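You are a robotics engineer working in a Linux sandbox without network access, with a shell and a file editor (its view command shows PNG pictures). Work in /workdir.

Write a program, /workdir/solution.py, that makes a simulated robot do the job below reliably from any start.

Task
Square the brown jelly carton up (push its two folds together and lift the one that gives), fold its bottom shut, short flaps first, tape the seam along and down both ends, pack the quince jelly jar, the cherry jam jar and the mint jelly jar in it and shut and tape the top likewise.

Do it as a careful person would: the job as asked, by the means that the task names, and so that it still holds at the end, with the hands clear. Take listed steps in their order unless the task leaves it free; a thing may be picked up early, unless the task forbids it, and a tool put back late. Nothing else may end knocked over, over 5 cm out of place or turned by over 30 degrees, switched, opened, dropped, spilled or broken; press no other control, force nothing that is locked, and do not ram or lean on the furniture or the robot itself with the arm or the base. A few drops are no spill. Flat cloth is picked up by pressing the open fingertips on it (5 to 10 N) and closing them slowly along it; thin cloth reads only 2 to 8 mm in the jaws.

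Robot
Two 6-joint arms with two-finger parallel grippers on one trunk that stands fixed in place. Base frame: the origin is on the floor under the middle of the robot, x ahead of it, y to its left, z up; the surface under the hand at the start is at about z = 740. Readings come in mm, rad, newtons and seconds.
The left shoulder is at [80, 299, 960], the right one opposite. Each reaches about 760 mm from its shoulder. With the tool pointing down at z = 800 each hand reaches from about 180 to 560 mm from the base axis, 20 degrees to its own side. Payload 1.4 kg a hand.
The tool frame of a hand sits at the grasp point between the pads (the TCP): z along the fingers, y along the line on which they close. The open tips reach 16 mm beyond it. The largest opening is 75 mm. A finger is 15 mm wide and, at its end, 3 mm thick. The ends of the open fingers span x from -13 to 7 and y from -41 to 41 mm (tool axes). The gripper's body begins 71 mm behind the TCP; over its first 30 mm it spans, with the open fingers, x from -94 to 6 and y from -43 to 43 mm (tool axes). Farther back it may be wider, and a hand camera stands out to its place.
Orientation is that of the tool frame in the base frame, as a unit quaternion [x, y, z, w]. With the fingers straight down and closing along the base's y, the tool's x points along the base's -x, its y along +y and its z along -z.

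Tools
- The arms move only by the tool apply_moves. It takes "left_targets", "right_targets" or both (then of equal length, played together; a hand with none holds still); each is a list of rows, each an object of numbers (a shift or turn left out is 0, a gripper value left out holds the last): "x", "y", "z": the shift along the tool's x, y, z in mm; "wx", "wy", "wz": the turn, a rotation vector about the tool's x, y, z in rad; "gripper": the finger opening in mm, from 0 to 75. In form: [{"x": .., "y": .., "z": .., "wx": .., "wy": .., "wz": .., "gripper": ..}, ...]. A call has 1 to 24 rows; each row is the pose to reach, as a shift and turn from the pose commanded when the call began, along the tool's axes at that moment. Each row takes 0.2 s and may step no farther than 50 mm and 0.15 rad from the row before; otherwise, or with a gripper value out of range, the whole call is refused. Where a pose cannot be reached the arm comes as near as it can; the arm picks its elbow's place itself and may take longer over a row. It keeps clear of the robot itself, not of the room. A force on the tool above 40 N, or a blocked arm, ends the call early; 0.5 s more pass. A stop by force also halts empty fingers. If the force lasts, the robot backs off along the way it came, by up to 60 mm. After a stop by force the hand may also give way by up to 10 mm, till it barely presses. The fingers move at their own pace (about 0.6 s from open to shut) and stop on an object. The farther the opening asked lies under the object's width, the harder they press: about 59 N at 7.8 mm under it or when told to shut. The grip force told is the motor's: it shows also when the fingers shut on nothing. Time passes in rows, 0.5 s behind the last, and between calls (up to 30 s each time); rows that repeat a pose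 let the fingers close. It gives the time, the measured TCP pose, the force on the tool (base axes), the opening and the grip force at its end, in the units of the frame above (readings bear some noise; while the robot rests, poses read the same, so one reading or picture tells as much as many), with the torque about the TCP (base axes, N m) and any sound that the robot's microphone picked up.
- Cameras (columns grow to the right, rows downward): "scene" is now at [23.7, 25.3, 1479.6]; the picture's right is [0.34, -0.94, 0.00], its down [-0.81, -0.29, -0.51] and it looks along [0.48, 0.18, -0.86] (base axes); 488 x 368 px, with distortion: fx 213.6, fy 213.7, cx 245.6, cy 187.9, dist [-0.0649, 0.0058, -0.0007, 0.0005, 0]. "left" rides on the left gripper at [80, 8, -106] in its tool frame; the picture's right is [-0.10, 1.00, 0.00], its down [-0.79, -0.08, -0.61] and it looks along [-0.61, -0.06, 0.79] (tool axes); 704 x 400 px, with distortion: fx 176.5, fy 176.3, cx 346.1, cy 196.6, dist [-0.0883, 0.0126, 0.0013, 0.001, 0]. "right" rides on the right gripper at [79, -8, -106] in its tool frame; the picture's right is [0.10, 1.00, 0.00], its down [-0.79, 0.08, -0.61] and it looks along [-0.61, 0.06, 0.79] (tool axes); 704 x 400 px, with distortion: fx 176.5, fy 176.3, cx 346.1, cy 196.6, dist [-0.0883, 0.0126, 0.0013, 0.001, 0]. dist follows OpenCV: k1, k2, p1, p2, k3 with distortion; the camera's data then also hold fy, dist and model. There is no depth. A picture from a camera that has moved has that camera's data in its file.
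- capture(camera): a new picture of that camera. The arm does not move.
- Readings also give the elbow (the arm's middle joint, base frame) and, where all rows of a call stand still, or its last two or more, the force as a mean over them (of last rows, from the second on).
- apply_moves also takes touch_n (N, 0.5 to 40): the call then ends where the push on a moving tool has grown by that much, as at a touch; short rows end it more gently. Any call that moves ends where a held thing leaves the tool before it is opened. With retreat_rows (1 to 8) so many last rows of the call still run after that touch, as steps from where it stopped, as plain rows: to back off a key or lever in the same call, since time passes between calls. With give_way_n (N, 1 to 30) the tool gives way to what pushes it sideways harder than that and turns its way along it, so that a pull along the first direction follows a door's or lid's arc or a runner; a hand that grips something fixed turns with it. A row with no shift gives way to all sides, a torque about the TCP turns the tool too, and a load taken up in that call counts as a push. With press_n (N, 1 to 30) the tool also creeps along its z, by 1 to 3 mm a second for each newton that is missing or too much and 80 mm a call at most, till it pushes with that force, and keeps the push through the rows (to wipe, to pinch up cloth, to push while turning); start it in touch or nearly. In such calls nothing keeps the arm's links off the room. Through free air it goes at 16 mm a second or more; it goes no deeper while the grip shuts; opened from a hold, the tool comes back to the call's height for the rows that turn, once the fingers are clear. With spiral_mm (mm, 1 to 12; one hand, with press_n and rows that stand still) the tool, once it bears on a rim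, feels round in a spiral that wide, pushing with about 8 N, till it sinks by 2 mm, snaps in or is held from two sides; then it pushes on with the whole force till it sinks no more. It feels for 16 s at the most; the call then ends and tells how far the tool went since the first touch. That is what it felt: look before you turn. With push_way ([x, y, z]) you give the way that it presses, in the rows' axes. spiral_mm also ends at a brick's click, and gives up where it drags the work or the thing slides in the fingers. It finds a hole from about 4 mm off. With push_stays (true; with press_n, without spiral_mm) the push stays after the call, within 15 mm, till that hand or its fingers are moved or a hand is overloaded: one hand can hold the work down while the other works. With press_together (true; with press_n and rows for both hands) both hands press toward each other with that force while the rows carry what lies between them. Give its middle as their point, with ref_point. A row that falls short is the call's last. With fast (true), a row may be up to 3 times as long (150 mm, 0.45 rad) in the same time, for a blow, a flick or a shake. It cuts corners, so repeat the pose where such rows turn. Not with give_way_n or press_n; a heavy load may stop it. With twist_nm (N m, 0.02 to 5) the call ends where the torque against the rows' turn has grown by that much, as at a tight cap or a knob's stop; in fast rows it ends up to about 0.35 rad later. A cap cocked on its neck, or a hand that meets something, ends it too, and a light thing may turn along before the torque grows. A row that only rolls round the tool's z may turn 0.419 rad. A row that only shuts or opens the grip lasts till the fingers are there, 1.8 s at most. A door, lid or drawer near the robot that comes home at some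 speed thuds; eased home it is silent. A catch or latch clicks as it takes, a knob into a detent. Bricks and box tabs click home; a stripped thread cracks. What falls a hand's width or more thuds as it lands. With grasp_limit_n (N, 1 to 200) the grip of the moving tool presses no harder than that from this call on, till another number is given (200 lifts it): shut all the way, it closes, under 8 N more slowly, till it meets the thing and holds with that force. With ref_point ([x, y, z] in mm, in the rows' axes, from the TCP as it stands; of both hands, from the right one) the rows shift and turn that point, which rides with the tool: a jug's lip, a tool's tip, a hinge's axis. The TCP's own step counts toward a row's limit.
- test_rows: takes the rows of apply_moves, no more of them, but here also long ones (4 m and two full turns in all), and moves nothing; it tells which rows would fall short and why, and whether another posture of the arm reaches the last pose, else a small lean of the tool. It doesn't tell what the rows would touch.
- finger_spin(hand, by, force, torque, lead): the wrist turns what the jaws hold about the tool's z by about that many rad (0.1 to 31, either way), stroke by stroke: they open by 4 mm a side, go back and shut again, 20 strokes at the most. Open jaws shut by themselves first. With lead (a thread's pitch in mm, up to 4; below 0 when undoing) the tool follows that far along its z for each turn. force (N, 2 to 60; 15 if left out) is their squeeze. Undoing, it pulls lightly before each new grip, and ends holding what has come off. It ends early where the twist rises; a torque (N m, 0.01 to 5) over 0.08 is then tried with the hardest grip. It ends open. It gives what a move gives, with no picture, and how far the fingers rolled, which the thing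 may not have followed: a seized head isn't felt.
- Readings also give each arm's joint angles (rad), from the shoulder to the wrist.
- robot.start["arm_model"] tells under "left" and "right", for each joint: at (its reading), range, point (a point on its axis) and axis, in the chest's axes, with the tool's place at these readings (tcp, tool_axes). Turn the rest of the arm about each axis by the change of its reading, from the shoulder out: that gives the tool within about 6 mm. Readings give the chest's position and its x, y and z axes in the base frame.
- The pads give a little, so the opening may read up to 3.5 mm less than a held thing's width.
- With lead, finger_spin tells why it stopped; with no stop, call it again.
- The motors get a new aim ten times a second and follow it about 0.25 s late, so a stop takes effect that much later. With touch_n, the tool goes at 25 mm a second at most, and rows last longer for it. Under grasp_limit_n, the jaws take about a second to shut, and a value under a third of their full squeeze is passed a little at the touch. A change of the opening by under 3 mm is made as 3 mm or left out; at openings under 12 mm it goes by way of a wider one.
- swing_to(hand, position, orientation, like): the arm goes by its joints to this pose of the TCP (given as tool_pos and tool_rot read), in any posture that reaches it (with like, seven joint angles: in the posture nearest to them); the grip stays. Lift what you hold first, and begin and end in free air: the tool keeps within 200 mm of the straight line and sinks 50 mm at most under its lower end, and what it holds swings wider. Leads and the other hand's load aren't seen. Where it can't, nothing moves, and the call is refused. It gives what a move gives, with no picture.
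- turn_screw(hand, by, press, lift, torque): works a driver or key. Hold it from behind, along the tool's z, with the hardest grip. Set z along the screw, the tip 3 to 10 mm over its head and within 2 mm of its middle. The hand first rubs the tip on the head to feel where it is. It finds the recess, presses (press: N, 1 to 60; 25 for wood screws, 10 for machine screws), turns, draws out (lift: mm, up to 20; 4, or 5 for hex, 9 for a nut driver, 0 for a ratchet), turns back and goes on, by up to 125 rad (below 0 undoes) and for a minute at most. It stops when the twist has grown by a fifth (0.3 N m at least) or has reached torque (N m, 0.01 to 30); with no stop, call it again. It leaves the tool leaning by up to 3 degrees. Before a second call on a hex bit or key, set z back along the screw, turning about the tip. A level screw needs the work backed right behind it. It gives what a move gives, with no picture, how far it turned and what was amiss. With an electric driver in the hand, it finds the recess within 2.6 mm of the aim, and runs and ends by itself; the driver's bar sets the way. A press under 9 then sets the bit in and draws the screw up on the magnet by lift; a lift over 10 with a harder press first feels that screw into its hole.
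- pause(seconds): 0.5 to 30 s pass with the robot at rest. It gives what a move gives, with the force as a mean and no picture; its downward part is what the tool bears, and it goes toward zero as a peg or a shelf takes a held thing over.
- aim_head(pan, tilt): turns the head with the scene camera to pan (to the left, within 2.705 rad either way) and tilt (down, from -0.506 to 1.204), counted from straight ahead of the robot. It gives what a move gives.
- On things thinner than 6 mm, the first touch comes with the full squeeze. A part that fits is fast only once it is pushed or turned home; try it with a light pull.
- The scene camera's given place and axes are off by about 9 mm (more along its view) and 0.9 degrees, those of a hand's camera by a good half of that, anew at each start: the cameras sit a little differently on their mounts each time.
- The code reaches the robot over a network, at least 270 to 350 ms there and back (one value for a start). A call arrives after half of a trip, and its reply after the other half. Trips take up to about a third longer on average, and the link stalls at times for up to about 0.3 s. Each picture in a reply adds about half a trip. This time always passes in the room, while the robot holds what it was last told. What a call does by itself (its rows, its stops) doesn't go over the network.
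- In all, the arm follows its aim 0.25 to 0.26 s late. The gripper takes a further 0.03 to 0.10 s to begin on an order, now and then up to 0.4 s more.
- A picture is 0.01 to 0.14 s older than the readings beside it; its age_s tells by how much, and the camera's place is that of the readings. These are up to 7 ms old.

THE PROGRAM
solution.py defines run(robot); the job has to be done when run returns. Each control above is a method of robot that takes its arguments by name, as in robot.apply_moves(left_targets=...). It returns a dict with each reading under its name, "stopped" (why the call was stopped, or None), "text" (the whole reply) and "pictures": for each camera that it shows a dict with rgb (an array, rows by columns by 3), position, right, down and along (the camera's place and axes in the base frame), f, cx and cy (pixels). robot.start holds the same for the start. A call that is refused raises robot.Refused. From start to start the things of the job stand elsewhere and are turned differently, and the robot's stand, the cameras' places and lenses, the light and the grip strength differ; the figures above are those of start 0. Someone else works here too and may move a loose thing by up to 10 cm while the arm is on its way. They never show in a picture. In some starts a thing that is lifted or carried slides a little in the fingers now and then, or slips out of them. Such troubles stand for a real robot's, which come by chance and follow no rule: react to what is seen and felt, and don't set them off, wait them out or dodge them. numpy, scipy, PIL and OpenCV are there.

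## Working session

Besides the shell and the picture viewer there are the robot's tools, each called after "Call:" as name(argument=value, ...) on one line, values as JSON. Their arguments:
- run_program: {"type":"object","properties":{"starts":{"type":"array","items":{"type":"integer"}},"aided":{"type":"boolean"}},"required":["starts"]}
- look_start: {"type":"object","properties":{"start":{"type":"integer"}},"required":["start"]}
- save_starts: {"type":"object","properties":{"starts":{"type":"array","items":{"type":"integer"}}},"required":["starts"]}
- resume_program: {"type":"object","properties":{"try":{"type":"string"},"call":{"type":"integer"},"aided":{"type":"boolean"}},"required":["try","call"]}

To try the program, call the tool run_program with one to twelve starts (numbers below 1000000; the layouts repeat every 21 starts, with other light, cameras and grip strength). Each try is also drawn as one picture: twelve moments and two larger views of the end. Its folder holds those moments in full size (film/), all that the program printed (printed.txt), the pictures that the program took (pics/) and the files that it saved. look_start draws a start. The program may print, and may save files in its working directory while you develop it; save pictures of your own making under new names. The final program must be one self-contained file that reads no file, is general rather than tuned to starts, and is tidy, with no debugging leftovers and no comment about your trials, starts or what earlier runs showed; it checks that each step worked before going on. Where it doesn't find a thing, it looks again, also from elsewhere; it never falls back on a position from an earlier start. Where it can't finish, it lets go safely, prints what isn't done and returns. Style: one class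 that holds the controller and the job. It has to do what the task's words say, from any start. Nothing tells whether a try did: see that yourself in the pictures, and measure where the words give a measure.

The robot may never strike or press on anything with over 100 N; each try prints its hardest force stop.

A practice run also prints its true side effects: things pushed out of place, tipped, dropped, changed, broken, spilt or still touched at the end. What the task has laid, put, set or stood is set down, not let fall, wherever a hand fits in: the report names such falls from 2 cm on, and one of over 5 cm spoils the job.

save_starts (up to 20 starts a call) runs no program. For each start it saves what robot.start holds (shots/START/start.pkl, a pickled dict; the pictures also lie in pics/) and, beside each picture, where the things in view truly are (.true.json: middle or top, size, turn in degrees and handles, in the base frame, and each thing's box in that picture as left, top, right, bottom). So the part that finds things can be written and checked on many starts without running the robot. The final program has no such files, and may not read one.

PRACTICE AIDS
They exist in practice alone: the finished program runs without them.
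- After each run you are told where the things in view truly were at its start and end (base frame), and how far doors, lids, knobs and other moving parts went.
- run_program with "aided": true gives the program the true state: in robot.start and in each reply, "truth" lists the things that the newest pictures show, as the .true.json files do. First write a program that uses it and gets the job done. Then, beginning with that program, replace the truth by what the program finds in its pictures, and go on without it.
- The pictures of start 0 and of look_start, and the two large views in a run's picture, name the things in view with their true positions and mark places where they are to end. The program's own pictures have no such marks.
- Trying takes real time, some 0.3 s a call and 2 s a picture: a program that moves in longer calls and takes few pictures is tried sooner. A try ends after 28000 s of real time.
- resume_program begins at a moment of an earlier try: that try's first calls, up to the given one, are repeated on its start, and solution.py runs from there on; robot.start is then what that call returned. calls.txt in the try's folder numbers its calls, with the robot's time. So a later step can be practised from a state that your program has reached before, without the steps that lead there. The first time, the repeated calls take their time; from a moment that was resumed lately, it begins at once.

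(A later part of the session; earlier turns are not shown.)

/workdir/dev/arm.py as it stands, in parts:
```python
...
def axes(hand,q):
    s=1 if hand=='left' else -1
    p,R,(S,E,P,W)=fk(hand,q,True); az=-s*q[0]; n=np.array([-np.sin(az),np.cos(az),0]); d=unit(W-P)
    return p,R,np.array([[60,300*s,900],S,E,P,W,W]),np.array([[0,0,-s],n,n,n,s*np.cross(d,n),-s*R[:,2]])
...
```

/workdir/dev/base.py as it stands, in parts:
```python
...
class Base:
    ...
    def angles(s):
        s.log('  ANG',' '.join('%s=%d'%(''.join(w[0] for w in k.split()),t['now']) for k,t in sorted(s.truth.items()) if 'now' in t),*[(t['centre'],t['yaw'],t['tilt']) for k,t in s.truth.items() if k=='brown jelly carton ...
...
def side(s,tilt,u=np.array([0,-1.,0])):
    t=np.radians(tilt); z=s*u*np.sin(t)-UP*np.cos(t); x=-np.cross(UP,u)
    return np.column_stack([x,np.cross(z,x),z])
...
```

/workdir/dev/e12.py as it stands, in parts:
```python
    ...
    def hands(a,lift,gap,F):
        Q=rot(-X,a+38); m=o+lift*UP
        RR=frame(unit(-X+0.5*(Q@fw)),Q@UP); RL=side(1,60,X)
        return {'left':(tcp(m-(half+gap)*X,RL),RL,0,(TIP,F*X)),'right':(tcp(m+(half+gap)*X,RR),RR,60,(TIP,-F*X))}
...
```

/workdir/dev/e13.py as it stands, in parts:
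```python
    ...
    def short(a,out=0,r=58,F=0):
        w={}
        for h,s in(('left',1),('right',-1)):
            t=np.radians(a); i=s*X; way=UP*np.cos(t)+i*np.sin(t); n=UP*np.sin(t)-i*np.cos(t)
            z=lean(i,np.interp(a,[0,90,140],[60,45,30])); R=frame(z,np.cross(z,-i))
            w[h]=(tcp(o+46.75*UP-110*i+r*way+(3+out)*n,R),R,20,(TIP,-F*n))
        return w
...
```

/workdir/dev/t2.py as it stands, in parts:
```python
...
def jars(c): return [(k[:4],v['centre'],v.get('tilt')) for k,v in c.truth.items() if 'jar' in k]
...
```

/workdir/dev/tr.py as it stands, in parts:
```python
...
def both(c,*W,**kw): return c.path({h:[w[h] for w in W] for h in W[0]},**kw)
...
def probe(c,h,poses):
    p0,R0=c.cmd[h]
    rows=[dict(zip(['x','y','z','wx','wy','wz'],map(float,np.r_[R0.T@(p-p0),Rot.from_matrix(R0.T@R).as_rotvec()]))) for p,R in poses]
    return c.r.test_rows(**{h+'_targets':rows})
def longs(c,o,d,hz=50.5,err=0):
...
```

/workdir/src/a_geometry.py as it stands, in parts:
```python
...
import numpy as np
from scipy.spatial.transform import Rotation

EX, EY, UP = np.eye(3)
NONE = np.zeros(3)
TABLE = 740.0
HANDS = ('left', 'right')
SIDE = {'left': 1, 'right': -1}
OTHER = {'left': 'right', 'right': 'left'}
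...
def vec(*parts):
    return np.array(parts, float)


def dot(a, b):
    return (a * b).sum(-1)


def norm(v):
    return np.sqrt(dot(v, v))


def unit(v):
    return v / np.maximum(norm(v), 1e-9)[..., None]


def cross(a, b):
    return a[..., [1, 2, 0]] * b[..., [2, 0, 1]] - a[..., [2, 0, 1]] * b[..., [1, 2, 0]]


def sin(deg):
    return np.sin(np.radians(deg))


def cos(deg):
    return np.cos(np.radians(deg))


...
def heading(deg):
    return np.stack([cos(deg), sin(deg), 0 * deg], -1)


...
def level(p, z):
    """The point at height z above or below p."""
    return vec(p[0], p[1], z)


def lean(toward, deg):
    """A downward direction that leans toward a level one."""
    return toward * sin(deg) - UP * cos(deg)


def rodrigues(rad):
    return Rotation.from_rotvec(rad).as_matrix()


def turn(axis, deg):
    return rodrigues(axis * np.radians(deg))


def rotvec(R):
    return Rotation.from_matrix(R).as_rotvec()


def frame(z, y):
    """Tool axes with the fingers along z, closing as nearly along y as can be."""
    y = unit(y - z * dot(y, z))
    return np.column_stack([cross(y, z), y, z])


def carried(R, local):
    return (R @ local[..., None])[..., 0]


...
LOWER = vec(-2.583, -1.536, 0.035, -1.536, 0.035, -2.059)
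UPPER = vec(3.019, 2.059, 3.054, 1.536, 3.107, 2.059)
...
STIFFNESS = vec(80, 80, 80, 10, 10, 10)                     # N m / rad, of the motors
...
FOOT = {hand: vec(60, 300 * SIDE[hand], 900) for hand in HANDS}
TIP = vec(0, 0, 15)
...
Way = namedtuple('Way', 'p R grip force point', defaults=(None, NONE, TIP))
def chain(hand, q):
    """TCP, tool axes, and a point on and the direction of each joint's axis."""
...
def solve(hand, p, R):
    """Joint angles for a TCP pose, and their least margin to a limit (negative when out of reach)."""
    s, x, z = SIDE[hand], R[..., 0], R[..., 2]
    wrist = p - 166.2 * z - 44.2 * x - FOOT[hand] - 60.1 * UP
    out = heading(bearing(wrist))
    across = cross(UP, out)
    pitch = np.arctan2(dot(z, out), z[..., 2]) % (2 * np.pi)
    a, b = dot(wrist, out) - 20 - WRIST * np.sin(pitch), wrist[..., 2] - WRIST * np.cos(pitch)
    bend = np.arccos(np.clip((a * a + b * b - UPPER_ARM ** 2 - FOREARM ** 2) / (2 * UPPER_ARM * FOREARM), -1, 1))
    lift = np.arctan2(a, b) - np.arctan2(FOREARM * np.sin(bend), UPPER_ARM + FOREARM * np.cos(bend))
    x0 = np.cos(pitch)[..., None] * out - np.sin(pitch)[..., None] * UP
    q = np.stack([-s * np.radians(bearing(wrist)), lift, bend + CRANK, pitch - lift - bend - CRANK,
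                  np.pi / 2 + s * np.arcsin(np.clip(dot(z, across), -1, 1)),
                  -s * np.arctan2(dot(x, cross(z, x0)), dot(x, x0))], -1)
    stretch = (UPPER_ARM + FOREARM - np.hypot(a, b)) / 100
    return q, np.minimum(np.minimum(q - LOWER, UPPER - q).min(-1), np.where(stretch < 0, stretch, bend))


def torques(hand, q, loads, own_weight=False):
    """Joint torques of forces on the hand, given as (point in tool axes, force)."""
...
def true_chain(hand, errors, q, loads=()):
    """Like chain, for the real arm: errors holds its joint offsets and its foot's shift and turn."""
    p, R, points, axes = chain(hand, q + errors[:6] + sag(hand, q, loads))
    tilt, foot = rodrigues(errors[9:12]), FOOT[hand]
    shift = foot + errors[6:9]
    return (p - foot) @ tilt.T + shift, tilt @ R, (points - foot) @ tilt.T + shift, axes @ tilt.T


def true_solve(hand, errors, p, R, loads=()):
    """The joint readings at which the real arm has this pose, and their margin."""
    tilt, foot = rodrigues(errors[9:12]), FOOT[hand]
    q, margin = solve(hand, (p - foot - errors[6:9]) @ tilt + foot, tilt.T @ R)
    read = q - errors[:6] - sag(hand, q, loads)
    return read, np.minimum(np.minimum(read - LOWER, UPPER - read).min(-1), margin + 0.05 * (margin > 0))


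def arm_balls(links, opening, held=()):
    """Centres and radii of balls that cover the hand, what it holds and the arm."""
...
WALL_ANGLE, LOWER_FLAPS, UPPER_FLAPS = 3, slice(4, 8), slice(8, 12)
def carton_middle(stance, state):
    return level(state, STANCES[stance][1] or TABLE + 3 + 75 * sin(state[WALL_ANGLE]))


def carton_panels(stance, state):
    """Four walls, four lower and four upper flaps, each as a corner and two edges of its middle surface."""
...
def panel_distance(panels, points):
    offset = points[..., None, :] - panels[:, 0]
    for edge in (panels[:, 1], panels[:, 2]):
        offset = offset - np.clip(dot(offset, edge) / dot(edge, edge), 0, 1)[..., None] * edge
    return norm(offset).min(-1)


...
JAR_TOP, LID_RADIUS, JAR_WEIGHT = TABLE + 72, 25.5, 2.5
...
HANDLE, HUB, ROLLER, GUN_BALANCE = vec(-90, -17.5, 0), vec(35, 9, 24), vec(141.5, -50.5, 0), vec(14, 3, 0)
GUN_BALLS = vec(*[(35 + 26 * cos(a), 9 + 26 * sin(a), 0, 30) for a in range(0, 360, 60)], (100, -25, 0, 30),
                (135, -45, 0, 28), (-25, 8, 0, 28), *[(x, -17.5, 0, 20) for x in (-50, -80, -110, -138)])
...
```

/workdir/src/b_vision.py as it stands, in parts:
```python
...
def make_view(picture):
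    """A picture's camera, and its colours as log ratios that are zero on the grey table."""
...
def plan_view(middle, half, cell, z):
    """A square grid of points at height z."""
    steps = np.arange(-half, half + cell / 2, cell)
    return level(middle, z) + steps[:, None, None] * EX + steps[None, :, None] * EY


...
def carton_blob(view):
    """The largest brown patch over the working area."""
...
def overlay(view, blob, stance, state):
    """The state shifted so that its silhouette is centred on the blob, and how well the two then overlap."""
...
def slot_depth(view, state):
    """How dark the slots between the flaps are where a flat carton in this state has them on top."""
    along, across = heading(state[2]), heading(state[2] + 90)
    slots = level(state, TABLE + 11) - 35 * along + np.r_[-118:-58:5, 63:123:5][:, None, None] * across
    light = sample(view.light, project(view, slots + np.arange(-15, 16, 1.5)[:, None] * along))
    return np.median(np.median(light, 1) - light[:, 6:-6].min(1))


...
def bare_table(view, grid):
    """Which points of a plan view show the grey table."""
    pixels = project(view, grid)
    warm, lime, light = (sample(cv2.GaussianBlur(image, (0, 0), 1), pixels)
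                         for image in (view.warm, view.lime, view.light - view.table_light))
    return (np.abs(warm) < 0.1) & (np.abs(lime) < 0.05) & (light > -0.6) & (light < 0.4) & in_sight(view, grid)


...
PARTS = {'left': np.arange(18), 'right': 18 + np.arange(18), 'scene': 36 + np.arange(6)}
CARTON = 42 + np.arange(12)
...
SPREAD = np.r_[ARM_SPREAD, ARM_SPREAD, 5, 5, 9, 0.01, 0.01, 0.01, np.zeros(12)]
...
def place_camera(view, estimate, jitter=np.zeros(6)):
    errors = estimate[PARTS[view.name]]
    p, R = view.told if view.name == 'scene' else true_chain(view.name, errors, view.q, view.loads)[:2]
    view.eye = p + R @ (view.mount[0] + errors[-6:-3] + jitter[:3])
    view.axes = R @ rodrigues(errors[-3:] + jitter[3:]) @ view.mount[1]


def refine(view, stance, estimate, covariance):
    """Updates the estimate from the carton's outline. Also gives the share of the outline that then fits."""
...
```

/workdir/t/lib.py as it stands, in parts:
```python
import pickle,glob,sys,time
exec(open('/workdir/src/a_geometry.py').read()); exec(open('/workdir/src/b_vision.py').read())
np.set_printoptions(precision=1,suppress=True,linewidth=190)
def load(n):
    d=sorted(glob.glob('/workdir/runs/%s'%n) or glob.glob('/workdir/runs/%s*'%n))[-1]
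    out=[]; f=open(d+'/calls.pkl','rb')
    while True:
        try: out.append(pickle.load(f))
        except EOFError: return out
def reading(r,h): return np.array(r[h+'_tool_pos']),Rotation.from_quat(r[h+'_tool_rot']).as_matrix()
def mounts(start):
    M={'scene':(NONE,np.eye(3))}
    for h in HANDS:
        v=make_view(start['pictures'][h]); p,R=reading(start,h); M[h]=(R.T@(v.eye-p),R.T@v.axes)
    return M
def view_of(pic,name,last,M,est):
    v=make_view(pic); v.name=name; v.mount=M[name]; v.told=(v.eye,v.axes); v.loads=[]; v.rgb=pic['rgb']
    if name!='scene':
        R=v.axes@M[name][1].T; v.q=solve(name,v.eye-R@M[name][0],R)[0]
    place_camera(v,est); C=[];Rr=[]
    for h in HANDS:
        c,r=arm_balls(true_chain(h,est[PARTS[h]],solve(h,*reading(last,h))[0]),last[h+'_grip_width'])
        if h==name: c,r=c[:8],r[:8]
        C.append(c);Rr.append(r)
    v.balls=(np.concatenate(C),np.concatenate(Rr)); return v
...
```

```bash
cd /workdir; python3 - <<'EOF'
import re
s=open('src/a_geometry.py').read()
s=s.replace("from scipy.spatial.transform import Rotation\n","from scipy.optimize import linear_sum_assignment\nfrom scipy.sparse.csgraph import dijkstra\nfrom scipy.spatial.transform import Rotation\n")
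s=s.replace('''def carried(R, local):''','''def angle_between(R, S):
    return np.arccos(np.clip(((R * S).sum((-1, -2)) - 1) / 2, -1, 1))


def carried(R, local):''')
open('src/a_geometry.py','w').write(s)
EOF
cat > src/c_ways.py <<'EOF'


# ---------------------------------------------------------------- ways of the hands

def fingertip(tip, R, grip=0, force=NONE):
    return Way(tip - 16 * R[:, 2], R, grip, force)


def leaning(toward, slope):
    """Tool axes that lean toward a level direction, with the camera behind and the jaws side by side."""
    return frame(lean(toward, slope), cross(UP, toward))


def edgewise(toward, slope, camera):
    """Tool axes that lean toward a level direction, with the camera beside and one jaw over the other."""
    return frame(lean(toward, slope), cross(lean(toward, slope), camera))


def backed(way, up, back=0):
    """The way raised and drawn back along the fingers, without its force."""
    return way._replace(p=way.p + up * UP - back * way.R[:, 2], force=NONE)


def between(start, end, share):
    """The pose and the forces on the hand part of the way from one way to another."""
    R = start.R @ rodrigues(share * rotvec(start.R.T @ end.R))
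    forces = [(start.point, (share - 1) * start.force), (end.point, -share * end.force)]
    return start.p + share * (end.p - start.p), R, forces


def row_count(hand, start, end):
    """How many rows a straight move of the joints needs."""
    p, R = chain(hand, np.linspace(start, end, 13))[:2]
    return max(1, int(np.ceil(12 * max(norm(np.diff(p, axis=0)).max() / 45, angle_between(R[1:], R[:-1]).max() / 0.135))))


def clamp(middle, inward, reach, roll, tilt, grip, force=0):
    """Both hands pointing at each other across the carton, rolled about that line and tilted off it."""
    down, ways = turn(inward, -roll) @ -UP, {}
    for hand in HANDS:
        push = SIDE[hand] * inward
        z = push * cos(tilt) + down * sin(tilt)
        ways[hand] = fingertip(middle - reach * push, frame(z, cross(z, down)), grip, force * push)
    return ways


def hinged(hinge, inward, angle, radius, out=0):
    """A fingertip's place on the outside of a flap, the direction up the flap, and that out of it."""
    along, outward = UP * cos(angle) + inward * sin(angle), UP * sin(angle) - inward * cos(angle)
    return hinge + radius * along + (3.5 + out) * outward, along, outward


def gun_grip(place, slope, camera_ahead):
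    """A hold on the handle, in the gun's own axes."""
    return Way(vec(place, HANDLE[1], -5), frame(lean(EX, slope), -EY if camera_ahead else EY), 60)


def on_gun(at, axes, grip):
    return grip._replace(p=at + axes @ grip.p, R=axes @ grip.R)


def rolling_axes(along, tilt):
    """Axes of the gun when it stands on its roller, tilted toward the way that it goes."""
    x, y = lean(-along, tilt), UP * sin(tilt) - along * cos(tilt)
    return np.column_stack([x, y, cross(x, y)])


def jar_balls(at):
    return vec(*[(*at[:2], TABLE + height, 34) for height in (20, 52)])


def gun_balls(at, axes):
    return np.c_[at + GUN_BALLS[:, :3] @ axes.T, GUN_BALLS[:, 3]]


def ball_distance(balls, points):
    return (norm(points[..., None, :] - balls[:, :3]) - balls[:, 3]).min(-1)
EOF
cat > src/d_job.py <<'EOF'


# ---------------------------------------------------------------- the job

PARK = {hand: Way(vec(280, 430 * SIDE[hand], 1000), leaning(EX, 0)) for hand in HANDS}
HEAD_POLE = vec(*[(0, 0, z, 50) for z in range(900, 1500, 60)])
LEVERS = vec(450, 400, 350, 250, 200, 150)      # mm / rad, to compare the lengths of moves
FRICTION = vec(0.4, 0.5, 0.5, 0.2, 0.07, 0.07)  # N m, of the joints
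GRID = plan_view(vec(500, 0), 800, 10, TABLE)
TAPING_GRIP = gun_grip(-50, 20, True)
# Each jar's place along and across the carton and the fingers' lean. One end stays free for its flap to dip into.
SLOTS = {'quince': (76, -23, 10), 'cherry': (46, 24, 4), 'mint': (-4, -18, 0)}
# Angle and push on the left and on the right short flap. They are bent well past level, as they spring back.
FOLD = [(a, push, a, push) for a, push in ((0, 0), (10, 2), (20, 4), (35, 5), (50, 5), (70, 5), (90, 5))]
CREASE = {'stilted': [(a, 3.5, a, 3.5) for a in (110, 125, 140, 150)],
          'upright': [(98, 6, 100, 5)] + [(98, 12, a, 5) for a in (105, 120, 135, 148)]}
# The roller's place along the seam and above the carton, the gun's tilt, and its push along the seam and down.
RUN_UP = [(-150, -60, -8, 0, 0), (-140, -60, -8, 0, 0), (-132, -60, -8, 0, 0)]
FIRST_END = [(-125, -60, -8, 1, 0), (-125, -60, -8, 5, 0), (-125, -8, -8, 5, 0), (-125, -6, -8, 0, 0),
             (-128, 18, -6, 0, 0), (-102, 18, 0, 0, 0), (-102, 13, 0, 0, 1), (-102, 13, 0, 0, 5), (-48, 13, 5, 0, 5)]
SEAM = [(-20, 13, 12, 0, 5), (10, 13, 22, 0, 5), (50, 13, 35, 0, 5), (85, 13, 46, 0, 5), (106, 13, 52, 0, 5),
        (107, 13, 52, 0, 0), (110, 17, 54, 0, 0)]
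OVER_EDGE = [(133, 15, 54, 0, 0), (133, -14, 54, 0, 0), (125, -14, 54, -1, 0)]
LAST_END = [(125, -14, 54, -5, 0), (125, -62, 54, -5, 0), (125, -62, 46, -5, 0), (125, -62, 40, -5, 0)]


class CartonPacker:
    """Controls the arms and does the job. A step that goes wrong raises RuntimeError and is begun again."""

    def __init__(self, robot):
        self.robot, self.reading = robot, robot.start
        self.random = np.random.default_rng(0)
        self.estimate, self.covariance = np.zeros(len(SPREAD)), np.diag(SPREAD ** 2)
        self.mounts = {'scene': (NONE, np.eye(3))}
        for hand in HANDS:
            view, (p, R) = make_view(robot.start['pictures'][hand]), chain(hand, self.joints(hand))[:2]
            self.mounts[hand] = (view.eye - p) @ R, R.T @ view.axes
        self.held = dict.fromkeys(HANDS)
        self.command, self.goal, self.bias, self.in_step = {}, {}, {}, {}
        self.rest()
        self.stance, self.guesses = 'lying', []
        self.floor = JAR_TOP + 15
        self.site = self.table = self.free = self.gun = self.gun_home = self.gun_stand = None
        self.jars, self.packed, self.tries = {}, [], 0

    # ------------------------------------------------------------ moving

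    def joints(self, hand):
        return np.array(self.reading[hand + '_joint angles'], float)

    def opening(self, hand):
        return self.reading[hand + '_grip_width']

    def errors(self, hand):
        return self.estimate[PARTS[hand]]

    def loads(self, hand):
        return self.held[hand].loads if self.held[hand] else []

    def balls(self, hand, q, opening):
        held = self.held[hand].balls if self.held[hand] else ()
        return arm_balls(true_chain(hand, self.errors(hand), q, self.loads(hand)), opening, held)

    def solve(self, hand, p, R, forces=()):
        return true_solve(hand, self.errors(hand), p, R, [*self.loads(hand), *forces])

    def rest(self, hands=HANDS):
        """Takes the measured poses for the commanded ones, as the robot does when it stops."""
        for hand in hands:
            self.command[hand], self.bias[hand], self.in_step[hand] = self.joints(hand), np.zeros(6), False
            self.goal[hand] = Way(*true_chain(hand, self.errors(hand), self.joints(hand), self.loads(hand))[:2])

    def aim(self, hand, q, forces=()):
        """The command under which the soft joints come to these angles."""
        lag = torques(hand, q, [*self.loads(hand), *forces]) / STIFFNESS
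        return np.clip(q - lag + self.bias[hand], LOWER + 0.01, UPPER - 0.01)

    def play(self, tracks, **options):
        """Runs through each hand's list of joint commands and openings."""
        rows, last = {hand: [] for hand in tracks}, dict(self.command)
        for points in zip(*tracks.values()):
            count = max(row_count(hand, last[hand], q) for hand, (q, _) in zip(tracks, points))
            for hand, (q, grip) in zip(tracks, points):
                rows[hand] += [(angles, grip) for angles in np.linspace(last[hand], q, count + 1)[1:]]
                last[hand] = q
        for first in range(0, max(map(len, rows.values())), 20):
            targets = {}
            for hand in rows:
                p0, R0 = chain(hand, self.command[hand])[:2]
                targets[hand + '_targets'] = listed = []
                for self.command[hand], grip in rows[hand][first:first + 20]:
                    p, R = chain(hand, self.command[hand])[:2]
                    row = dict(zip(('x', 'y', 'z', 'wx', 'wy', 'wz'), np.r_[(p - p0) @ R0, rotvec(R0.T @ R)].tolist()))
                    listed.append(row if grip is None else dict(row, gripper=float(grip)))
            self.reading = self.robot.apply_moves(**targets, **options)
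            if self.reading['stopped'] or 'out of reach' in self.reading['text']:
                self.rest(HANDS if self.reading['stopped'] else rows)
                raise RuntimeError(self.reading['stopped'] or 'a pose was out of reach')

    def move(self, *stages, step=36, swing=0.12, **options):
        """Moves in straight lines through stages, each of which gives a way for the same hands."""
        tracks, last = {hand: [] for hand in stages[0]}, self.goal
        for stage in stages:
            count = max(max(norm(way.p - last[hand].p) / step, angle_between(way.R, last[hand].R) / swing, 1)
                        for hand, way in stage.items())
            for share, hand in product(np.linspace(0, 1, int(np.ceil(count)) + 1)[1:], stage):
                p, R, forces = between(last[hand], stage[hand], share)
                q, margin = self.solve(hand, p, R, forces)
                if margin < -0.1:
                    raise RuntimeError('a pose is out of reach')
                tracks[hand].append((self.aim(hand, q, forces), stage[hand].grip))
            last = stage
        self.goal.update(last)
        self.play(tracks, **options)

    def follow(self, hand, *ways, **options):
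        self.move(*[{hand: way} for way in ways], **options)

    def settle(self, hand):
        """Takes out most of the lag that friction has left."""
        self.bias[hand] += 0.7 * (self.solve(hand, *self.goal[hand][:2])[0] - self.joints(hand))
        self.follow(hand, self.goal[hand])

    def felt(self, hand, point=TIP):
        """Where a point of the hand is, given the force on it that the joints' lag shows."""
        q, loads = self.joints(hand), self.loads(hand)
        torque = STIFFNESS * (q - self.command[hand]) - torques(hand, q, loads)
        slopes = np.array([torques(hand, q, [(point, axis)]) / FRICTION for axis in np.eye(3)])
        force = np.linalg.lstsq(slopes.T, torque / FRICTION, rcond=None)[0]
        p, R = true_chain(hand, self.errors(hand), q, [*loads, (point, force)])[:2]
        return p + R @ point

    # ------------------------------------------------------------ finding a free path

    def things(self, skip=None):
        """Balls that cover the loose things on the table."""
        balls = [HEAD_POLE] + [jar_balls(at) for name, at in self.jars.items() if name != skip]
        return np.concatenate(balls + ([gun_balls(*self.gun)] if self.gun and skip != 'gun' else []))

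    def clearance(self, hand, q, opening, skip=None):
        """The least distance from the arm at these joint angles to anything else."""
        centres, radii = self.balls(hand, q, opening)
        other = np.column_stack(self.balls(OTHER[hand], self.joints(OTHER[hand]), self.opening(OTHER[hand])))
        x, y, z = np.moveaxis(centres, -1, 0)
        gaps = [z - self.floor, ball_distance(self.things(skip), centres), ball_distance(other, centres) - 10]
        if skip != 'carton':
            gaps.append(panel_distance(self.panels(), centres))
        gaps.append(np.maximum(560 - np.abs(y), 0 if self.table is None else self.on_map(self.table, centres)))
        gaps = np.min(gaps, 0) - radii
        base = np.hypot(np.maximum(x - 130, 0), np.maximum(z - 900, 0)) - radii
        own = norm(centres[..., :-8, None, :] - centres[..., None, -3:, :]) - radii[:-8, None] - radii[-3:]
        return np.min([gaps.min(-1), base[..., :-4].min(-1), own.min((-1, -2))], 0)

    def room(self, hand, options, skip=None):
        """For each list of ways, how far it keeps from things and, at 100 mm a rad, from the joints' limits."""
        q, margin = self.solve(hand, *(np.array([[way[k] for way in ways] for ways in options]) for k in (0, 1)))
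        room = 100 * margin.min(1)
        if (room > 0).any():
            clearance = self.clearance(hand, q[room > 0], options[0][0].grip, skip).min(1)
            room[room > 0] = np.minimum(room[room > 0], 2 * clearance + 10)
        return room

    def route(self, hand, start, end, opening):
        """Joint angles to pass through from start to end: the shortest free path among nodes scattered near both."""
        ends = np.array([start, end])
        p, R = chain(hand, ends)[:2]
        near = np.minimum(self.clearance(hand, ends, opening), 15) - 3
        nodes = [ends, [solve(hand, *PARK[hand][:2])[0]]]
        for up, back, out in product((0, 60, 130), (0, 70), (0, 120)):
            nodes.append(solve(hand, p + up * UP - back * R[..., 2] + out * SIDE[hand] * EY, R)[0])
        nodes = np.concatenate(nodes)
        swung = np.c_[nodes[np.arange(len(nodes)) % 2 ^ 1, 0], nodes[:, 1:]]
        nodes = np.r_[nodes, swung, np.tile(nodes, (4, 1)) + self.random.normal(0, 0.25, (4 * len(nodes), 6))]

        def free(q):
            away = norm(((q[:, None] - ends) * LEVERS))
            return self.clearance(hand, q, opening) > np.minimum((near + 0.1 * away).min(1), 15)

        usable = free(nodes) & (nodes > LOWER + 0.05).all(1) & (nodes < UPPER - 0.05).all(1) & (nodes[:, 2] > 0.45)
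        nodes = np.r_[ends, nodes[2:][usable[2:]]]
        lengths, checked = norm((nodes[:, None] - nodes) * LEVERS) + 60, set()
        for _ in range(1500):
            before, path = dijkstra(lengths, indices=0, return_predecessors=True)[1], [1]
            while path[0] > 0:
                path.insert(0, before[path[0]])
            if path[0] < 0:
                break
            for a, b in set(zip(path, path[1:])) - checked:
                if not free(np.linspace(nodes[a], nodes[b], int(lengths[a, b] / 20))).all():
                    lengths[a, b] = lengths[b, a] = np.inf
                    break
                checked.add((a, b))
            else:
                return nodes[path[1:]]
        raise RuntimeError('there is no free path')

    def travel(self, hand, way):
        """Goes through free air to a way."""
        start = self.solve(hand, *self.goal[hand][:2])[0]
        end, margin = self.solve(hand, way.p, way.R)
        if margin < -0.1:
            raise RuntimeError('a pose is out of reach')
        nodes = self.route(hand, start, end, max(self.opening(hand), way.grip or 0))
        self.goal[hand], self.bias[hand] = way, np.zeros(6)
        self.play({hand: [(self.aim(hand, q), way.grip) for q in nodes]})

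    def park(self, *hands):
        """Takes the hands out of the way, and there renews a commanded pose that a stop has left uncertain."""
        for hand in hands or HANDS:
            if norm(self.goal[hand].p - PARK[hand].p) > 1:
                self.travel(hand, PARK[hand])
            if not self.in_step[hand]:
                p, R = chain(hand, self.command[hand])[:2]
                self.reading = self.robot.swing_to(hand=hand, position=p.tolist(),
                                                   orientation=Rotation.from_matrix(R).as_quat().tolist())
                self.in_step[hand] = True

    # ------------------------------------------------------------ holding things

    def pick(self, hand, way, squeeze, width, balls, weight, balance):
        """Goes to a grip, closes on a thing of the given width and lifts it."""
        self.follow(hand, backed(way, 12), step=25)
        self.settle(hand)
        self.follow(hand, way, step=12)
        self.follow(hand, *[way._replace(grip=0)] * 2, grasp_limit_n=squeeze)
        if abs(self.opening(hand) - width) > 5:
            raise RuntimeError('the grip missed')
        self.held[hand] = SimpleNamespace(origin=way, balls=np.c_[(balls[:, :3] - way.p) @ way.R, balls[:, 3]],
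                                          loads=[((balance - way.p) @ way.R, -weight * UP)])
        self.follow(hand, backed(way._replace(grip=None), 35), step=15)

    def release(self, hand, way):
        """Lets the held thing down the last bit of the way and opens."""
        self.follow(hand, backed(way._replace(grip=None), 14), step=15)
        self.held[hand].loads = []
        self.follow(hand, way._replace(grip=None), step=6)
        self.follow(hand, way, way, grasp_limit_n=200)
        self.held[hand] = None

    def put(self, hand, way):
        self.travel(hand, backed(way._replace(grip=None), 35))
        self.release(hand, way)
        self.follow(hand, backed(way, 25, 65))

    def withdraw(self):
        """Puts back what is held, and takes the hands off whatever they touch."""
        for hand in HANDS:
            if self.opening(hand) < 10:
                self.held[hand] = None
        self.move({hand: backed(self.goal[hand], 0) for hand in HANDS})
        for hand in sorted(HANDS, key=lambda hand: self.held[hand] is not None):
            if self.held[hand]:
                self.put(hand, self.held[hand].origin)
            elif self.clearance(hand, self.joints(hand), self.opening(hand)) < 10:
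                way = self.goal[hand]._replace(grip=min(75, self.opening(hand) + 15))
                self.follow(hand, way, backed(way, 10, 50), step=20, grasp_limit_n=200)
        self.park()

    # ------------------------------------------------------------ looking

    def look(self, name):
        if name != 'scene':
            self.reading = self.robot.pause(seconds=0.5)
        view = make_view(self.robot.capture(camera=name)['pictures'][name])
        view.name, view.mount, view.told = name, self.mounts[name], (view.eye, view.axes)
        view.arms = {hand: (self.joints(hand), self.opening(hand)) for hand in HANDS}
        if name != 'scene':
            view.q, view.loads = self.joints(name), self.loads(name)
        return self.placed(view)

    def placed(self, view):
        """The view with its camera, and the parts of the robot that may be in its way, as now calibrated."""
        place_camera(view, self.estimate)
        balls = np.concatenate([np.column_stack(self.balls(hand, *view.arms[hand]))[:8 if hand == view.name else None]
                                for hand in HANDS])
        view.balls = balls[:, :3], balls[:, 3]
        return view

    def viewpoints(self, hand, target, count):
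        """Well spread ways from which the hand's camera sees the target, in an order that keeps the moves short."""
        q = self.random.uniform((-0.6, -0.3, 0.7, -1.35, 0.3, -1.85), (1.3, 1.1, 2.4, 1.35, 2.8, 1.85), (40000, 6))
        p, R = true_chain(hand, self.errors(hand), q)[:2]
        eye = p + R @ self.mounts[hand][0]
        good = (dot(unit(target - eye), R[..., 2]) > cos(22)) & (eye[:, 2] > 920) & (norm(target - eye) < 480)
        good &= (p[:, 2] > 880) & (SIDE[hand] * p[:, 1] > -120)
        good[good] = self.clearance(hand, q[good], 75) > 25
        if not good.any():
            raise RuntimeError('there is no place to look from')
        q, p, R, chosen = q[good], p[good], R[good], [0]
        while len(chosen) < count:
            chosen.append(norm(q[:, None] - q[chosen]).min(1).argmax())
        last = self.joints(hand)
        while chosen:
            k = chosen.pop(norm((q[chosen] - last) * LEVERS).argmin())
            last = q[k]
            yield Way(p[k], R[k], 75)

    def views(self, target):
        """Views from the parked robot, and after them, for as long as more are asked for, from elsewhere."""
        self.park()
        for name in ('scene', *HANDS):
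            yield self.look(name)
        for hand in HANDS:
            for way in self.viewpoints(hand, level(target, TABLE) + 120 * SIDE[hand] * EY, 3):
                self.travel(hand, way)
                yield self.look(hand)
            yield self.look('scene')
            self.park(hand)

    @property
    def carton(self):
        return self.estimate[CARTON]

    def panels(self):
        return carton_panels(self.stance, self.carton)

    def carton_frame(self):
        """The carton's middle, and the level directions along and across it."""
        return carton_middle(self.stance, self.carton), heading(self.carton[2]), heading(self.carton[2] + 90)

    def expect(self, stance, state):
        """Believes the carton to be in a new state. The old one stays a guess until it has been seen."""
        self.guesses.append((self.stance, self.carton))
        self.stance, self.estimate[CARTON] = stance, state

    def fit(self, view, stance, state):
        estimate, spread = self.estimate.copy(), np.zeros(len(SPREAD))
        flat = stance == 'lying' and state[WALL_ANGLE] < 5
        estimate[CARTON], spread[CARTON] = state, np.r_[15, 15, 5, 0.3 if flat else 5, np.full(8, 0 if flat else 3)]
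        estimate, _, share = refine(self.placed(view), stance, estimate, np.diag(spread ** 2))
        return share, stance, estimate[CARTON]

    def measure(self, view):
        """The best fit of the carton to a view, looked for farther off if it isn't where it is thought to be."""
        fits = [self.fit(view, self.stance, self.carton)]
        if fits[0][0] < 0.75:
            blob, turns = carton_blob(self.placed(view)), np.arange(-90, 90, 10)[:, None] * (np.arange(12) == 2)
            for stance, state in [(self.stance, self.carton), *self.guesses]:
                laid = max((overlay(view, blob, stance, state + by) for by in turns), key=lambda found: found[0])[1]
                fits += [self.fit(view, stance, guess) for guess in (state, laid)]
        return max(fits, key=lambda fit: fit[0])

    def locate(self):
        """Measures the carton with the scene camera; failing that, with the hands parked and from elsewhere."""
        share, stance, state = self.measure(self.look('scene'))
        views = self.views(self.carton)
        while share < 0.6:
            view = next(views, None)
            if view is None:
                raise RuntimeError('the carton is not to be seen')
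            share, stance, state = self.measure(view)
        self.stance, self.estimate[CARTON], self.guesses = stance, state, []

    def confirm(self):
        """Makes sure that the carton has stayed put while the hands came."""
        share, _, state = self.measure(self.look('scene'))
        if share > 0.5 and (norm(state[:2] - self.carton[:2]) > 8 or abs(state[2] - self.carton[2]) > 4):
            self.estimate[CARTON] = state
            raise RuntimeError('the carton has moved')

    def find_flat_carton(self):
        """Finds the flat carton, and by its slots which way round it lies."""
        self.park()
        self.reading = self.robot.aim_head(pan=0, tilt=1.0)
        self.estimate[CARTON] = np.r_[450, 0, -90, 2, np.zeros(8)]
        self.locate()
        view, turned = self.look('scene'), self.carton + 180 * (np.arange(12) == 2)
        if slot_depth(view, turned) > slot_depth(view, self.carton):
            self.estimate[CARTON] = turned
            self.locate()

    def calibrate(self):
        """Finds the errors of arms and cameras from many views of the flat carton."""
        for hand in HANDS:
            self.locate()
            views = [self.look('scene')]
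            for way in self.viewpoints(hand, carton_middle('lying', self.carton), 7):
                self.travel(hand, way)
                views.append(self.look(hand))
            self.park(hand)
            self.confirm()
            before, covariance, fitting = self.estimate, self.covariance.copy(), 0
            covariance[CARTON] = covariance[:, CARTON] = 0
            covariance[CARTON[:4], CARTON[:4]] = vec(20, 20, 6, 0.3) ** 2
            for view in views:
                *update, share = refine(self.placed(view), 'lying', self.estimate, covariance)
                if share > 0.55:
                    (self.estimate, covariance), fitting = update, fitting + 1
            if fitting < 6:
                self.estimate = before
                raise RuntimeError('the views of the carton disagree')
            self.covariance = covariance
            self.follow(hand, PARK[hand])

    def on_map(self, image, points):
        cells = np.clip(np.round((points - GRID[0, 0]) / 10).astype(int), 0, len(GRID) - 1)
        return image[cells[..., 0], cells[..., 1]]

    def survey(self):
        """Maps the table, finds the things on it, and chooses places for the work and for the gun."""
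        views = self.views(self.carton)
        bare = np.any([bare_table(next(views), GRID) for _ in range(3)], 0) & (GRID[..., 0] > 180)
        bare = cv2.morphologyEx(bare.astype(np.uint8), cv2.MORPH_OPEN, np.ones((5, 5), np.uint8))
        covered = panel_distance(self.panels(), GRID) < 30
        labels = cv2.connectedComponents(bare | covered)[1]
        bare = (bare > 0) & (labels == self.on_map(labels, level(self.carton, TABLE)))
        if not bare.any():
            raise RuntimeError('the table is not to be seen')
        hull = cv2.fillConvexPoly(np.zeros(bare.shape, np.uint8), cv2.convexHull(np.argwhere(bare)[:, ::-1]), 1)
        self.table = 10 * cv2.distanceTransform(hull, cv2.DIST_L2, 5)
        self.find_jars()
        self.find_gun()
        covered |= ball_distance(self.things(), GRID + 25 * UP) < 40
        self.free = 10 * cv2.distanceTransform(hull & (bare | covered), cv2.DIST_L2, 5)
        sites = GRID[self.table >= min(150, self.table.max())]
        self.site = sites[norm(sites - vec(390, 0, TABLE)).argmin()] - vec(390, 0, TABLE)
        self.floor, self.gun_home = TABLE, self.gun

    def find_jars(self):
        """Finds the jars that aren't packed; tells them apart at first by colour, later by where they last were."""
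        names, finds = [name for name in SLOTS if name not in self.packed], []
        for count, view in enumerate(self.views(vec(450, 0))):
            for jar in find_jars(view, vec(480, 0), 650):
                if self.on_map(self.table, jar.at) > 15 and panel_distance(self.panels(), jar.at - 30 * UP) > 24:
                    if norm(jar.at[:2] - FOOT['left' if jar.at[1] > 0 else 'right'][:2]) < 800:
                        finds.append(jar)
            groups, left = [], sorted(finds, key=lambda jar: -jar.score)
            while left:
                groups.append([jar for jar in left if norm(jar.at - left[0].at) < 35])
                left = [jar for jar in left if norm(jar.at - left[0].at) >= 35]
            groups = sorted((g for g in groups if len(g) > 1), key=lambda g: -sum(jar.score for jar in g))[:len(names)]
            if count >= 2 and len(groups) == len(names):
                break
        else:
            raise RuntimeError('a jar is not to be seen')
        places = np.array([np.median([jar.at for jar in group], 0) for group in groups])
        if self.jars:
            costs = norm(np.array([self.jars[name] for name in names])[:, None] - places)
        else:
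            green, orange = np.array([np.median([(jar.green, jar.orange) for jar in group], 0) for group in groups]).T
            costs = np.array([-orange, 0 * orange, -1e4 * green])
        self.jars = dict(zip(names, places[linear_sum_assignment(costs)[1]]))
        self.park()

    def find_gun(self):
        for view in self.views(vec(500, -300)):
            guns = find_gun(view, vec(550, -250), 600)
            if guns:
                gun = max(guns, key=lambda gun: gun.score)
                self.gun = gun.at, gun.axes
                return self.park()
        raise RuntimeError('the tape gun is not to be seen')
EOF
python3 - <<'EOF'
exec(open('/workdir/t/lib.py').read())
D=load('061'); r=D[5][2]; print(D[5][0],list(r))
E=[]
for n,kw,r in D:
    if 'left_tool_pos' in r:
        for h in HANDS: E.append(np.abs(np.array(r[h+'_joint angles'])-solve(h,*reading(r,h))[0]))
np.set_printoptions(precision=4); print(np.max(E,0),np.mean(E,0))
EOF
cat runs/009*/log.txt | cut -c1-150 | head -50; cat runs/012*/log.txt | cut -c1-150 | head
```

```text
apply_moves ['stopped', 'text', 'clock', 'left_tool_pos', 'left_tool_rot', 'left_ft_force', 'left_moment', 'left_grip_width', 'left_finger_force', 'left_joint angles', 'left_elbow', 'right_tool_pos', 'right_tool_rot', 'right_ft_force', 'right_moment', 'right_grip_width', 'right_finger_force', 'right_joint angles', 'right_elbow', "right joints allow a turn about the tool's z of", 'chest position', 'chest axes', 'head pan, tilt', 'truth', 'pictures']
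    [('left wall', 2.0, [410.0, 100.0, 748.0]), ('back wall', 178.0, [411.0, -85.0, 751.0])]
    [('left wall', 2.0, [410.0, 100.0, 748.0]), ('back wall', 178.0, [411.0, -85.0, 751.0])]
    [('left wall', 2.0, [410.0, 100.0, 748.0]), ('back wall', 178.0, [411.0, -85.0, 751.0])]
#55 l [407 189 751] err [  5 -10   4] [-2 -1 -1] F [ 4 29  0] [ 2 31 -5] g 0.0
#55 r [ 410 -207  760] err [-1  7 -3] [0 0 1] F [  1 -28  -1] [  1 -31  -6] g 0.0
    [('left wall', 2.7, [410.0, 99.0, 749.0]), ('back wall', 177.3, [411.0, -86.0, 753.0])]
#56 l [407 189 751] err [  5 -10   4] [-2 -1 -1] F [ 1 29  0] [ 2 31 -5] g 0.0
#56 r [ 410 -207  766] err [-1  7 -3] [0 0 1] F [ -1 -28   0] [  1 -31  -6] g 0.0
    [('left wall', 5.2, [410.0, 99.0, 752.0]), ('back wall', 174.8, [411.0, -86.0, 759.0])]
#57 l [407 189 751] err [ -1 -33  14] [-6  0 -2] F [ 1  6 -3] [ 3 21 -6] g 0.0
#57 r [ 410 -207  776] err [-4 34 15] [6 1 2] F [ 0 -5 -1] [  2 -22  -5] g 0.0
    [('left wall', 20.9, [405.0, 82.0, 791.0]), ('back wall', 159.1, [405.0, -96.0, 836.0])]
    [('left wall', 28.5, [359.0, 34.0, 831.0]), ('back wall', 151.5, [369.0, -130.0, 904.0]), ('right wall', 28.5, [388.0, -181.0, 878.0])]
#58 r [ 408 -121  939] err [0 1 0] [2 1 0] F [ 3  0 -2] [-1  1  1] g 0.0
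#59 l [408 239 781] err [ 0 -1 -4] [0 0 0] F [ 1 -1 -2] [ 0 -1 -1] g 0.0
  CARTON [412.  17. 793.] X [-0.01 -1.   -0.  ] Y [ 1.   -0.01  0.  ] open 41.0 bb=0 bt=0 fb=0 lb=0 lt=-0 rb=-0 rt=-0
#60 r [ 411 -136  883] err [ 1 -1  2] [0 0 0] F [3 1 0] [0 0 1] g 0.0
#61 r [ 411 -136  858] err [ -5  -7 -12] [-2  1  0] F [5 0 1] [0 0 1] g 0.0
#62 r [412   3 908] err [ -4  -4 -17] [-2  1  1] F [-7 -4 -1] [0 0 1] g 0.0
  CARTON [411.  17. 785.] X [-0.02 -1.   -0.  ] Y [ 1.   -0.02  0.  ] open 33.2 bb=0 bt=0 fb=0 lb=0 lt=-0 rb=-0 rt=-0
#63 r [412 -18 940] err [-2  0 -3] [0 0 0] F [-2  0 -2] [ 0  1 -1] g 0.0
  CARTON [411.  17. 785.] X [-0.02 -1.   -0.  ] Y [ 1.   -0.02  0.  ] open 33.2 bb=0 bt=0 fb=0 lb=0 lt=-0 rb=-0 rt=-0
#64 r [ 408 -142  867] err [ 0 -2 -1] [0 1 0] F [1 0 0] [0 0 0] g 0.0Traceback (most recent call last):
  File "<stdin>", line 6, in <module>
ValueError: operands could not be broadcast together with shapes (7,) (6,) 
```

```bash
cd /workdir; python3 - <<'EOF'
exec(open('/workdir/t/lib.py').read())
np.set_printoptions(precision=4)
for run in('061','054'):
  D=load(run); E=[]
  for n,kw,r in D:
    if 'left_tool_pos' in r:
        for h in HANDS: E.append((np.delete(r[h+'_joint angles'],2)-solve(h,*reading(r,h))[0]))
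  print(np.abs(E).max(0),np.mean(E,0),np.std(E,0))
EOF
cat runs/010*/log.txt | cut -c1-150 | head -60; echo; cat runs/011*/log.txt | cut -c1-150 | head -30; grep -l "def fork" runs/*/solution.py
```

```text
[0.0024 0.0036 0.006  0.0053 0.0028 0.0033] [-0.0003 -0.0006  0.0006  0.0001 -0.      0.0002] [0.0008 0.0012 0.0017 0.0018 0.0011 0.0011]
[0.0017 0.0031 0.0059 0.0109 0.0024 0.0088] [-0.0003  0.     -0.0008  0.0023 -0.     -0.0019] [0.0008 0.0015 0.0021 0.0043 0.0011 0.0034]
#40 l [408 189 751] err [ 0 -2  1] [-1  0  0] F [ 3 11  1] [ 0 10  1] g 0.0
#40 r [ 408 -207  756] err [-2  4  0] [1 0 0] F [  2 -10  -1] [ 0 -9 -1] g 0.0
#41 l [408 189 751] err [ 1 -3  1] [-1  0  0] F [-2 11  3] [ 0 12  0] g 0.0
#41 r [ 408 -207  768] err [-2  3 -2] [1 0 0] F [  2 -11  -2] [  0 -11  -2] g 0.0
    [('left wall', 2.0, [409.0, 102.0, 750.0]), ('back wall', 178.0, [409.0, -83.0, 757.0])]
#42 l [408 189 751] err [ 1 -3  2] [-1  0  0] F [ 6 14 -1] [ 1 15  0] g 0.0
#42 r [ 408 -207  768] err [-2  4 -1] [1 0 0] F [  1 -12  -1] [  0 -14  -2] g 0.0
    [('left wall', 2.0, [409.0, 102.0, 750.0]), ('back wall', 178.0, [409.0, -83.0, 758.0])]
#43 l [408 189 751] err [ 1 -5  2] [-1  0  0] F [ 1 17  1] [ 1 18 -1] g 0.0
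#43 r [ 408 -207  768] err [-2  5  1] [1 0 1] F [  2 -17  -2] [  0 -18  -2] g 0.0
    [('left wall', 5.7, [409.0, 102.0, 753.0]), ('back wall', 174.3, [410.0, -83.0, 761.0])]
#44 l [408 189 751] err [ 1 -2  1] [-1  0  0] F [-3  4  3] [0 5 1] g 0.0
#44 r [ 408 -202  791] err [ 0 -1 -3] [1 0 0] F [ 0 -4 -1] [ 0 -5  0] g 0.0
    [('left wall', 5.8, [410.0, 102.0, 757.0]), ('back wall', 174.2, [410.0, -82.0, 774.0])]
#45 l [408 189 751] err [1 1 1] [-1  0  0] F [-1  5  3] [0 5 2] g 0.0
#45 r [ 408 -181  839] err [  5 -11  -3] [-1 -1 -1] F [ 0 -9  1] [ 0 -8  1] g 0.0
    [('left wall', 5.8, [411.0, 107.0, 766.0]), ('back wall', 174.2, [414.0, -73.0, 807.0])]
#48 l [408 189 751] err [2 6 0] [0 0 0] F [0 6 3] [-1  6  3] g 0.0
#48 r [ 408 -120  879] err [ 4 -4  4] [-1  0 -1] F [ 2 -5  4] [ 0 -6  0] g 0.0
    [('left wall', 58.8, [413.0, 147.0, 809.0]), ('back wall', 121.2, [414.0, -4.0, 874.0])]
#49 l [408 189 751] err [2 7 0] [0 0 1] F [0 4 2] [-1  3  3] g 0.0
#49 r [ 408 -143  868] err [ 3 -4  1] [-1  0  0] F [-2  0  1] [ 0 -1  0] g 0.0
    [('left wall', 49.2, [414.0, 137.0, 802.0]), ('back wall', 130.8, [413.0, -24.0, 860.0])]
    [('left wall', 49.0, [414.0, 136.0, 802.0]), ('back wall', 131.0, [414.0, -24.0, 860.0])]
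#51 l [408 189 751] err [2 6 0] [0 0 1] F [0 4 1] [0 5 3] g 0.0
#51 r [408 -39 878] err [ 3  8 23] [ 5 -1  1] F [-4 -2  4] [ 0 -2  6] g 0.0
    [('left wall', 97.5, [413.0, 195.0, 821.0]), ('back wall', 82.5, [414.0, 92.0, 896.0])]
#55 l [408 189 751] err [2 6 0] [0 0 1] F [4 6 0] [0 3 3] g 0.0
#55 r [408 -81 879] err [ 5  6 21] [4 0 0] F [-1 -1  5] [-1 -1  7] g 0.0
    [('left wall', 80.6, [413.0, 173.0, 820.0]), ('back wall', 99.4, [414.0, 48.0, 894.0])]
    [('left wall', 80.6, [413.0, 173.0, 820.0]), ('back wall', 99.4, [414.0, 48.0, 894.0])]
  ANG bbf=0 btf=0 bw=99 fbf=0 lbf=0 ltf=0 lw=80 rbf=0 rtf=0 rw=80 ([414.0, 74.0, 743.0], -90.0, 1)
SAVE square call 57

#40 l [407 223 901] err [ 0 -1 -3] [0 0 0] F [-1  0  0] [ 0 -1 -1] g 0.0
#40 r [ 410 -241  906] err [-1  1 -2] [1 1 0] F [ 0  0 -2] [ 0  2 -1] g 74.9
#41 r [ 488 -432  879] err [-1 -1  0] [0 0 0] F [-9  3 -2] [0 0 0] g 74.9
#43 r [ 488 -432  765] err [-1  0  3] [0 0 0] F [-1  0  1] [0 0 1] g 74.9
#44 r [ 488 -432  765] err [-1 -1  3] [0 0 0] F [-3  1  1] [0 1 2] g 74.9
#46 r [ 488 -432  765] err [-1 -1  2] [0 0 0] F [-2  0  1] [0 0 2] g 21.7
{'name': 'blue tape gun', 'centre': [545.0, -405.0, 769.0], 'size': [307.0, 125.0, 58.0], 'yaw': 10.0, 'tilt': 0, 'foot_top_z': [740.0, 798.0], 'handl
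SAVE gripped call 47
#48 r [ 488 -432  829] err [ -9   2 -20] [1 3 0] F [ 0  1 -5] [-1  0 -6] g 21.7
{'name': 'blue tape gun', 'centre': [537.0, -403.0, 807.0], 'size': [307.0, 125.0, 58.0], 'yaw': 10.0, 'tilt': 3, 'foot_top_z': [769.0, 845.0], 'handl
#51 r [ 488 -432  899] err [ -5   1 -16] [1 3 0] F [-8  3 -7] [-1  0 -5] g 21.7
#52 r [ 330 -170  900] err [-3 -5 -8] [-2  2  0] F [-3 -1 -5] [ 0 -2 -4] g 21.7
{'name': 'blue tape gun', 'centre': [310.0, -112.0, 892.0], 'size': [307.0, 125.0, 58.0], 'yaw': 90.0, 'tilt': 3, 'foot_top_z': [855.0, 928.0], 'handl
clock: 95.0
left_tool_pos: [407.6, 218.3, 893.0]
left_tool_rot: [0.036, 0.913, -0.407, 0.002]
left_ft_force: [-0.8, -0.1, -0.6]
left_mean force: [0.12, -0.09, -0.59]
left_moment: [-0.04, 0.0, 0.01]
left_grip_width: 0.0
left_finger_force: 34.6
left_joint angles: [-0.098, 0.627, 0.0, 1.571, 1.091, 0.742, -0.243]
left_elbow: [234.2, 317.0, 1173.8]
right_tool_pos: [323.2, -172.5, 890.2]
right_tool_rot: [-0.696, 0.718, 0.005, -0.007]
right_ft_force: [-0.2, 0.1, -5.2]
right_mean force: [0.5, 0.41, -4.5]
right_moment: [-0.3, -0.06, 0.01]
right_grip_width: 21.7
right_finger_force: 49.8
runs/016_start6/solution.py
```

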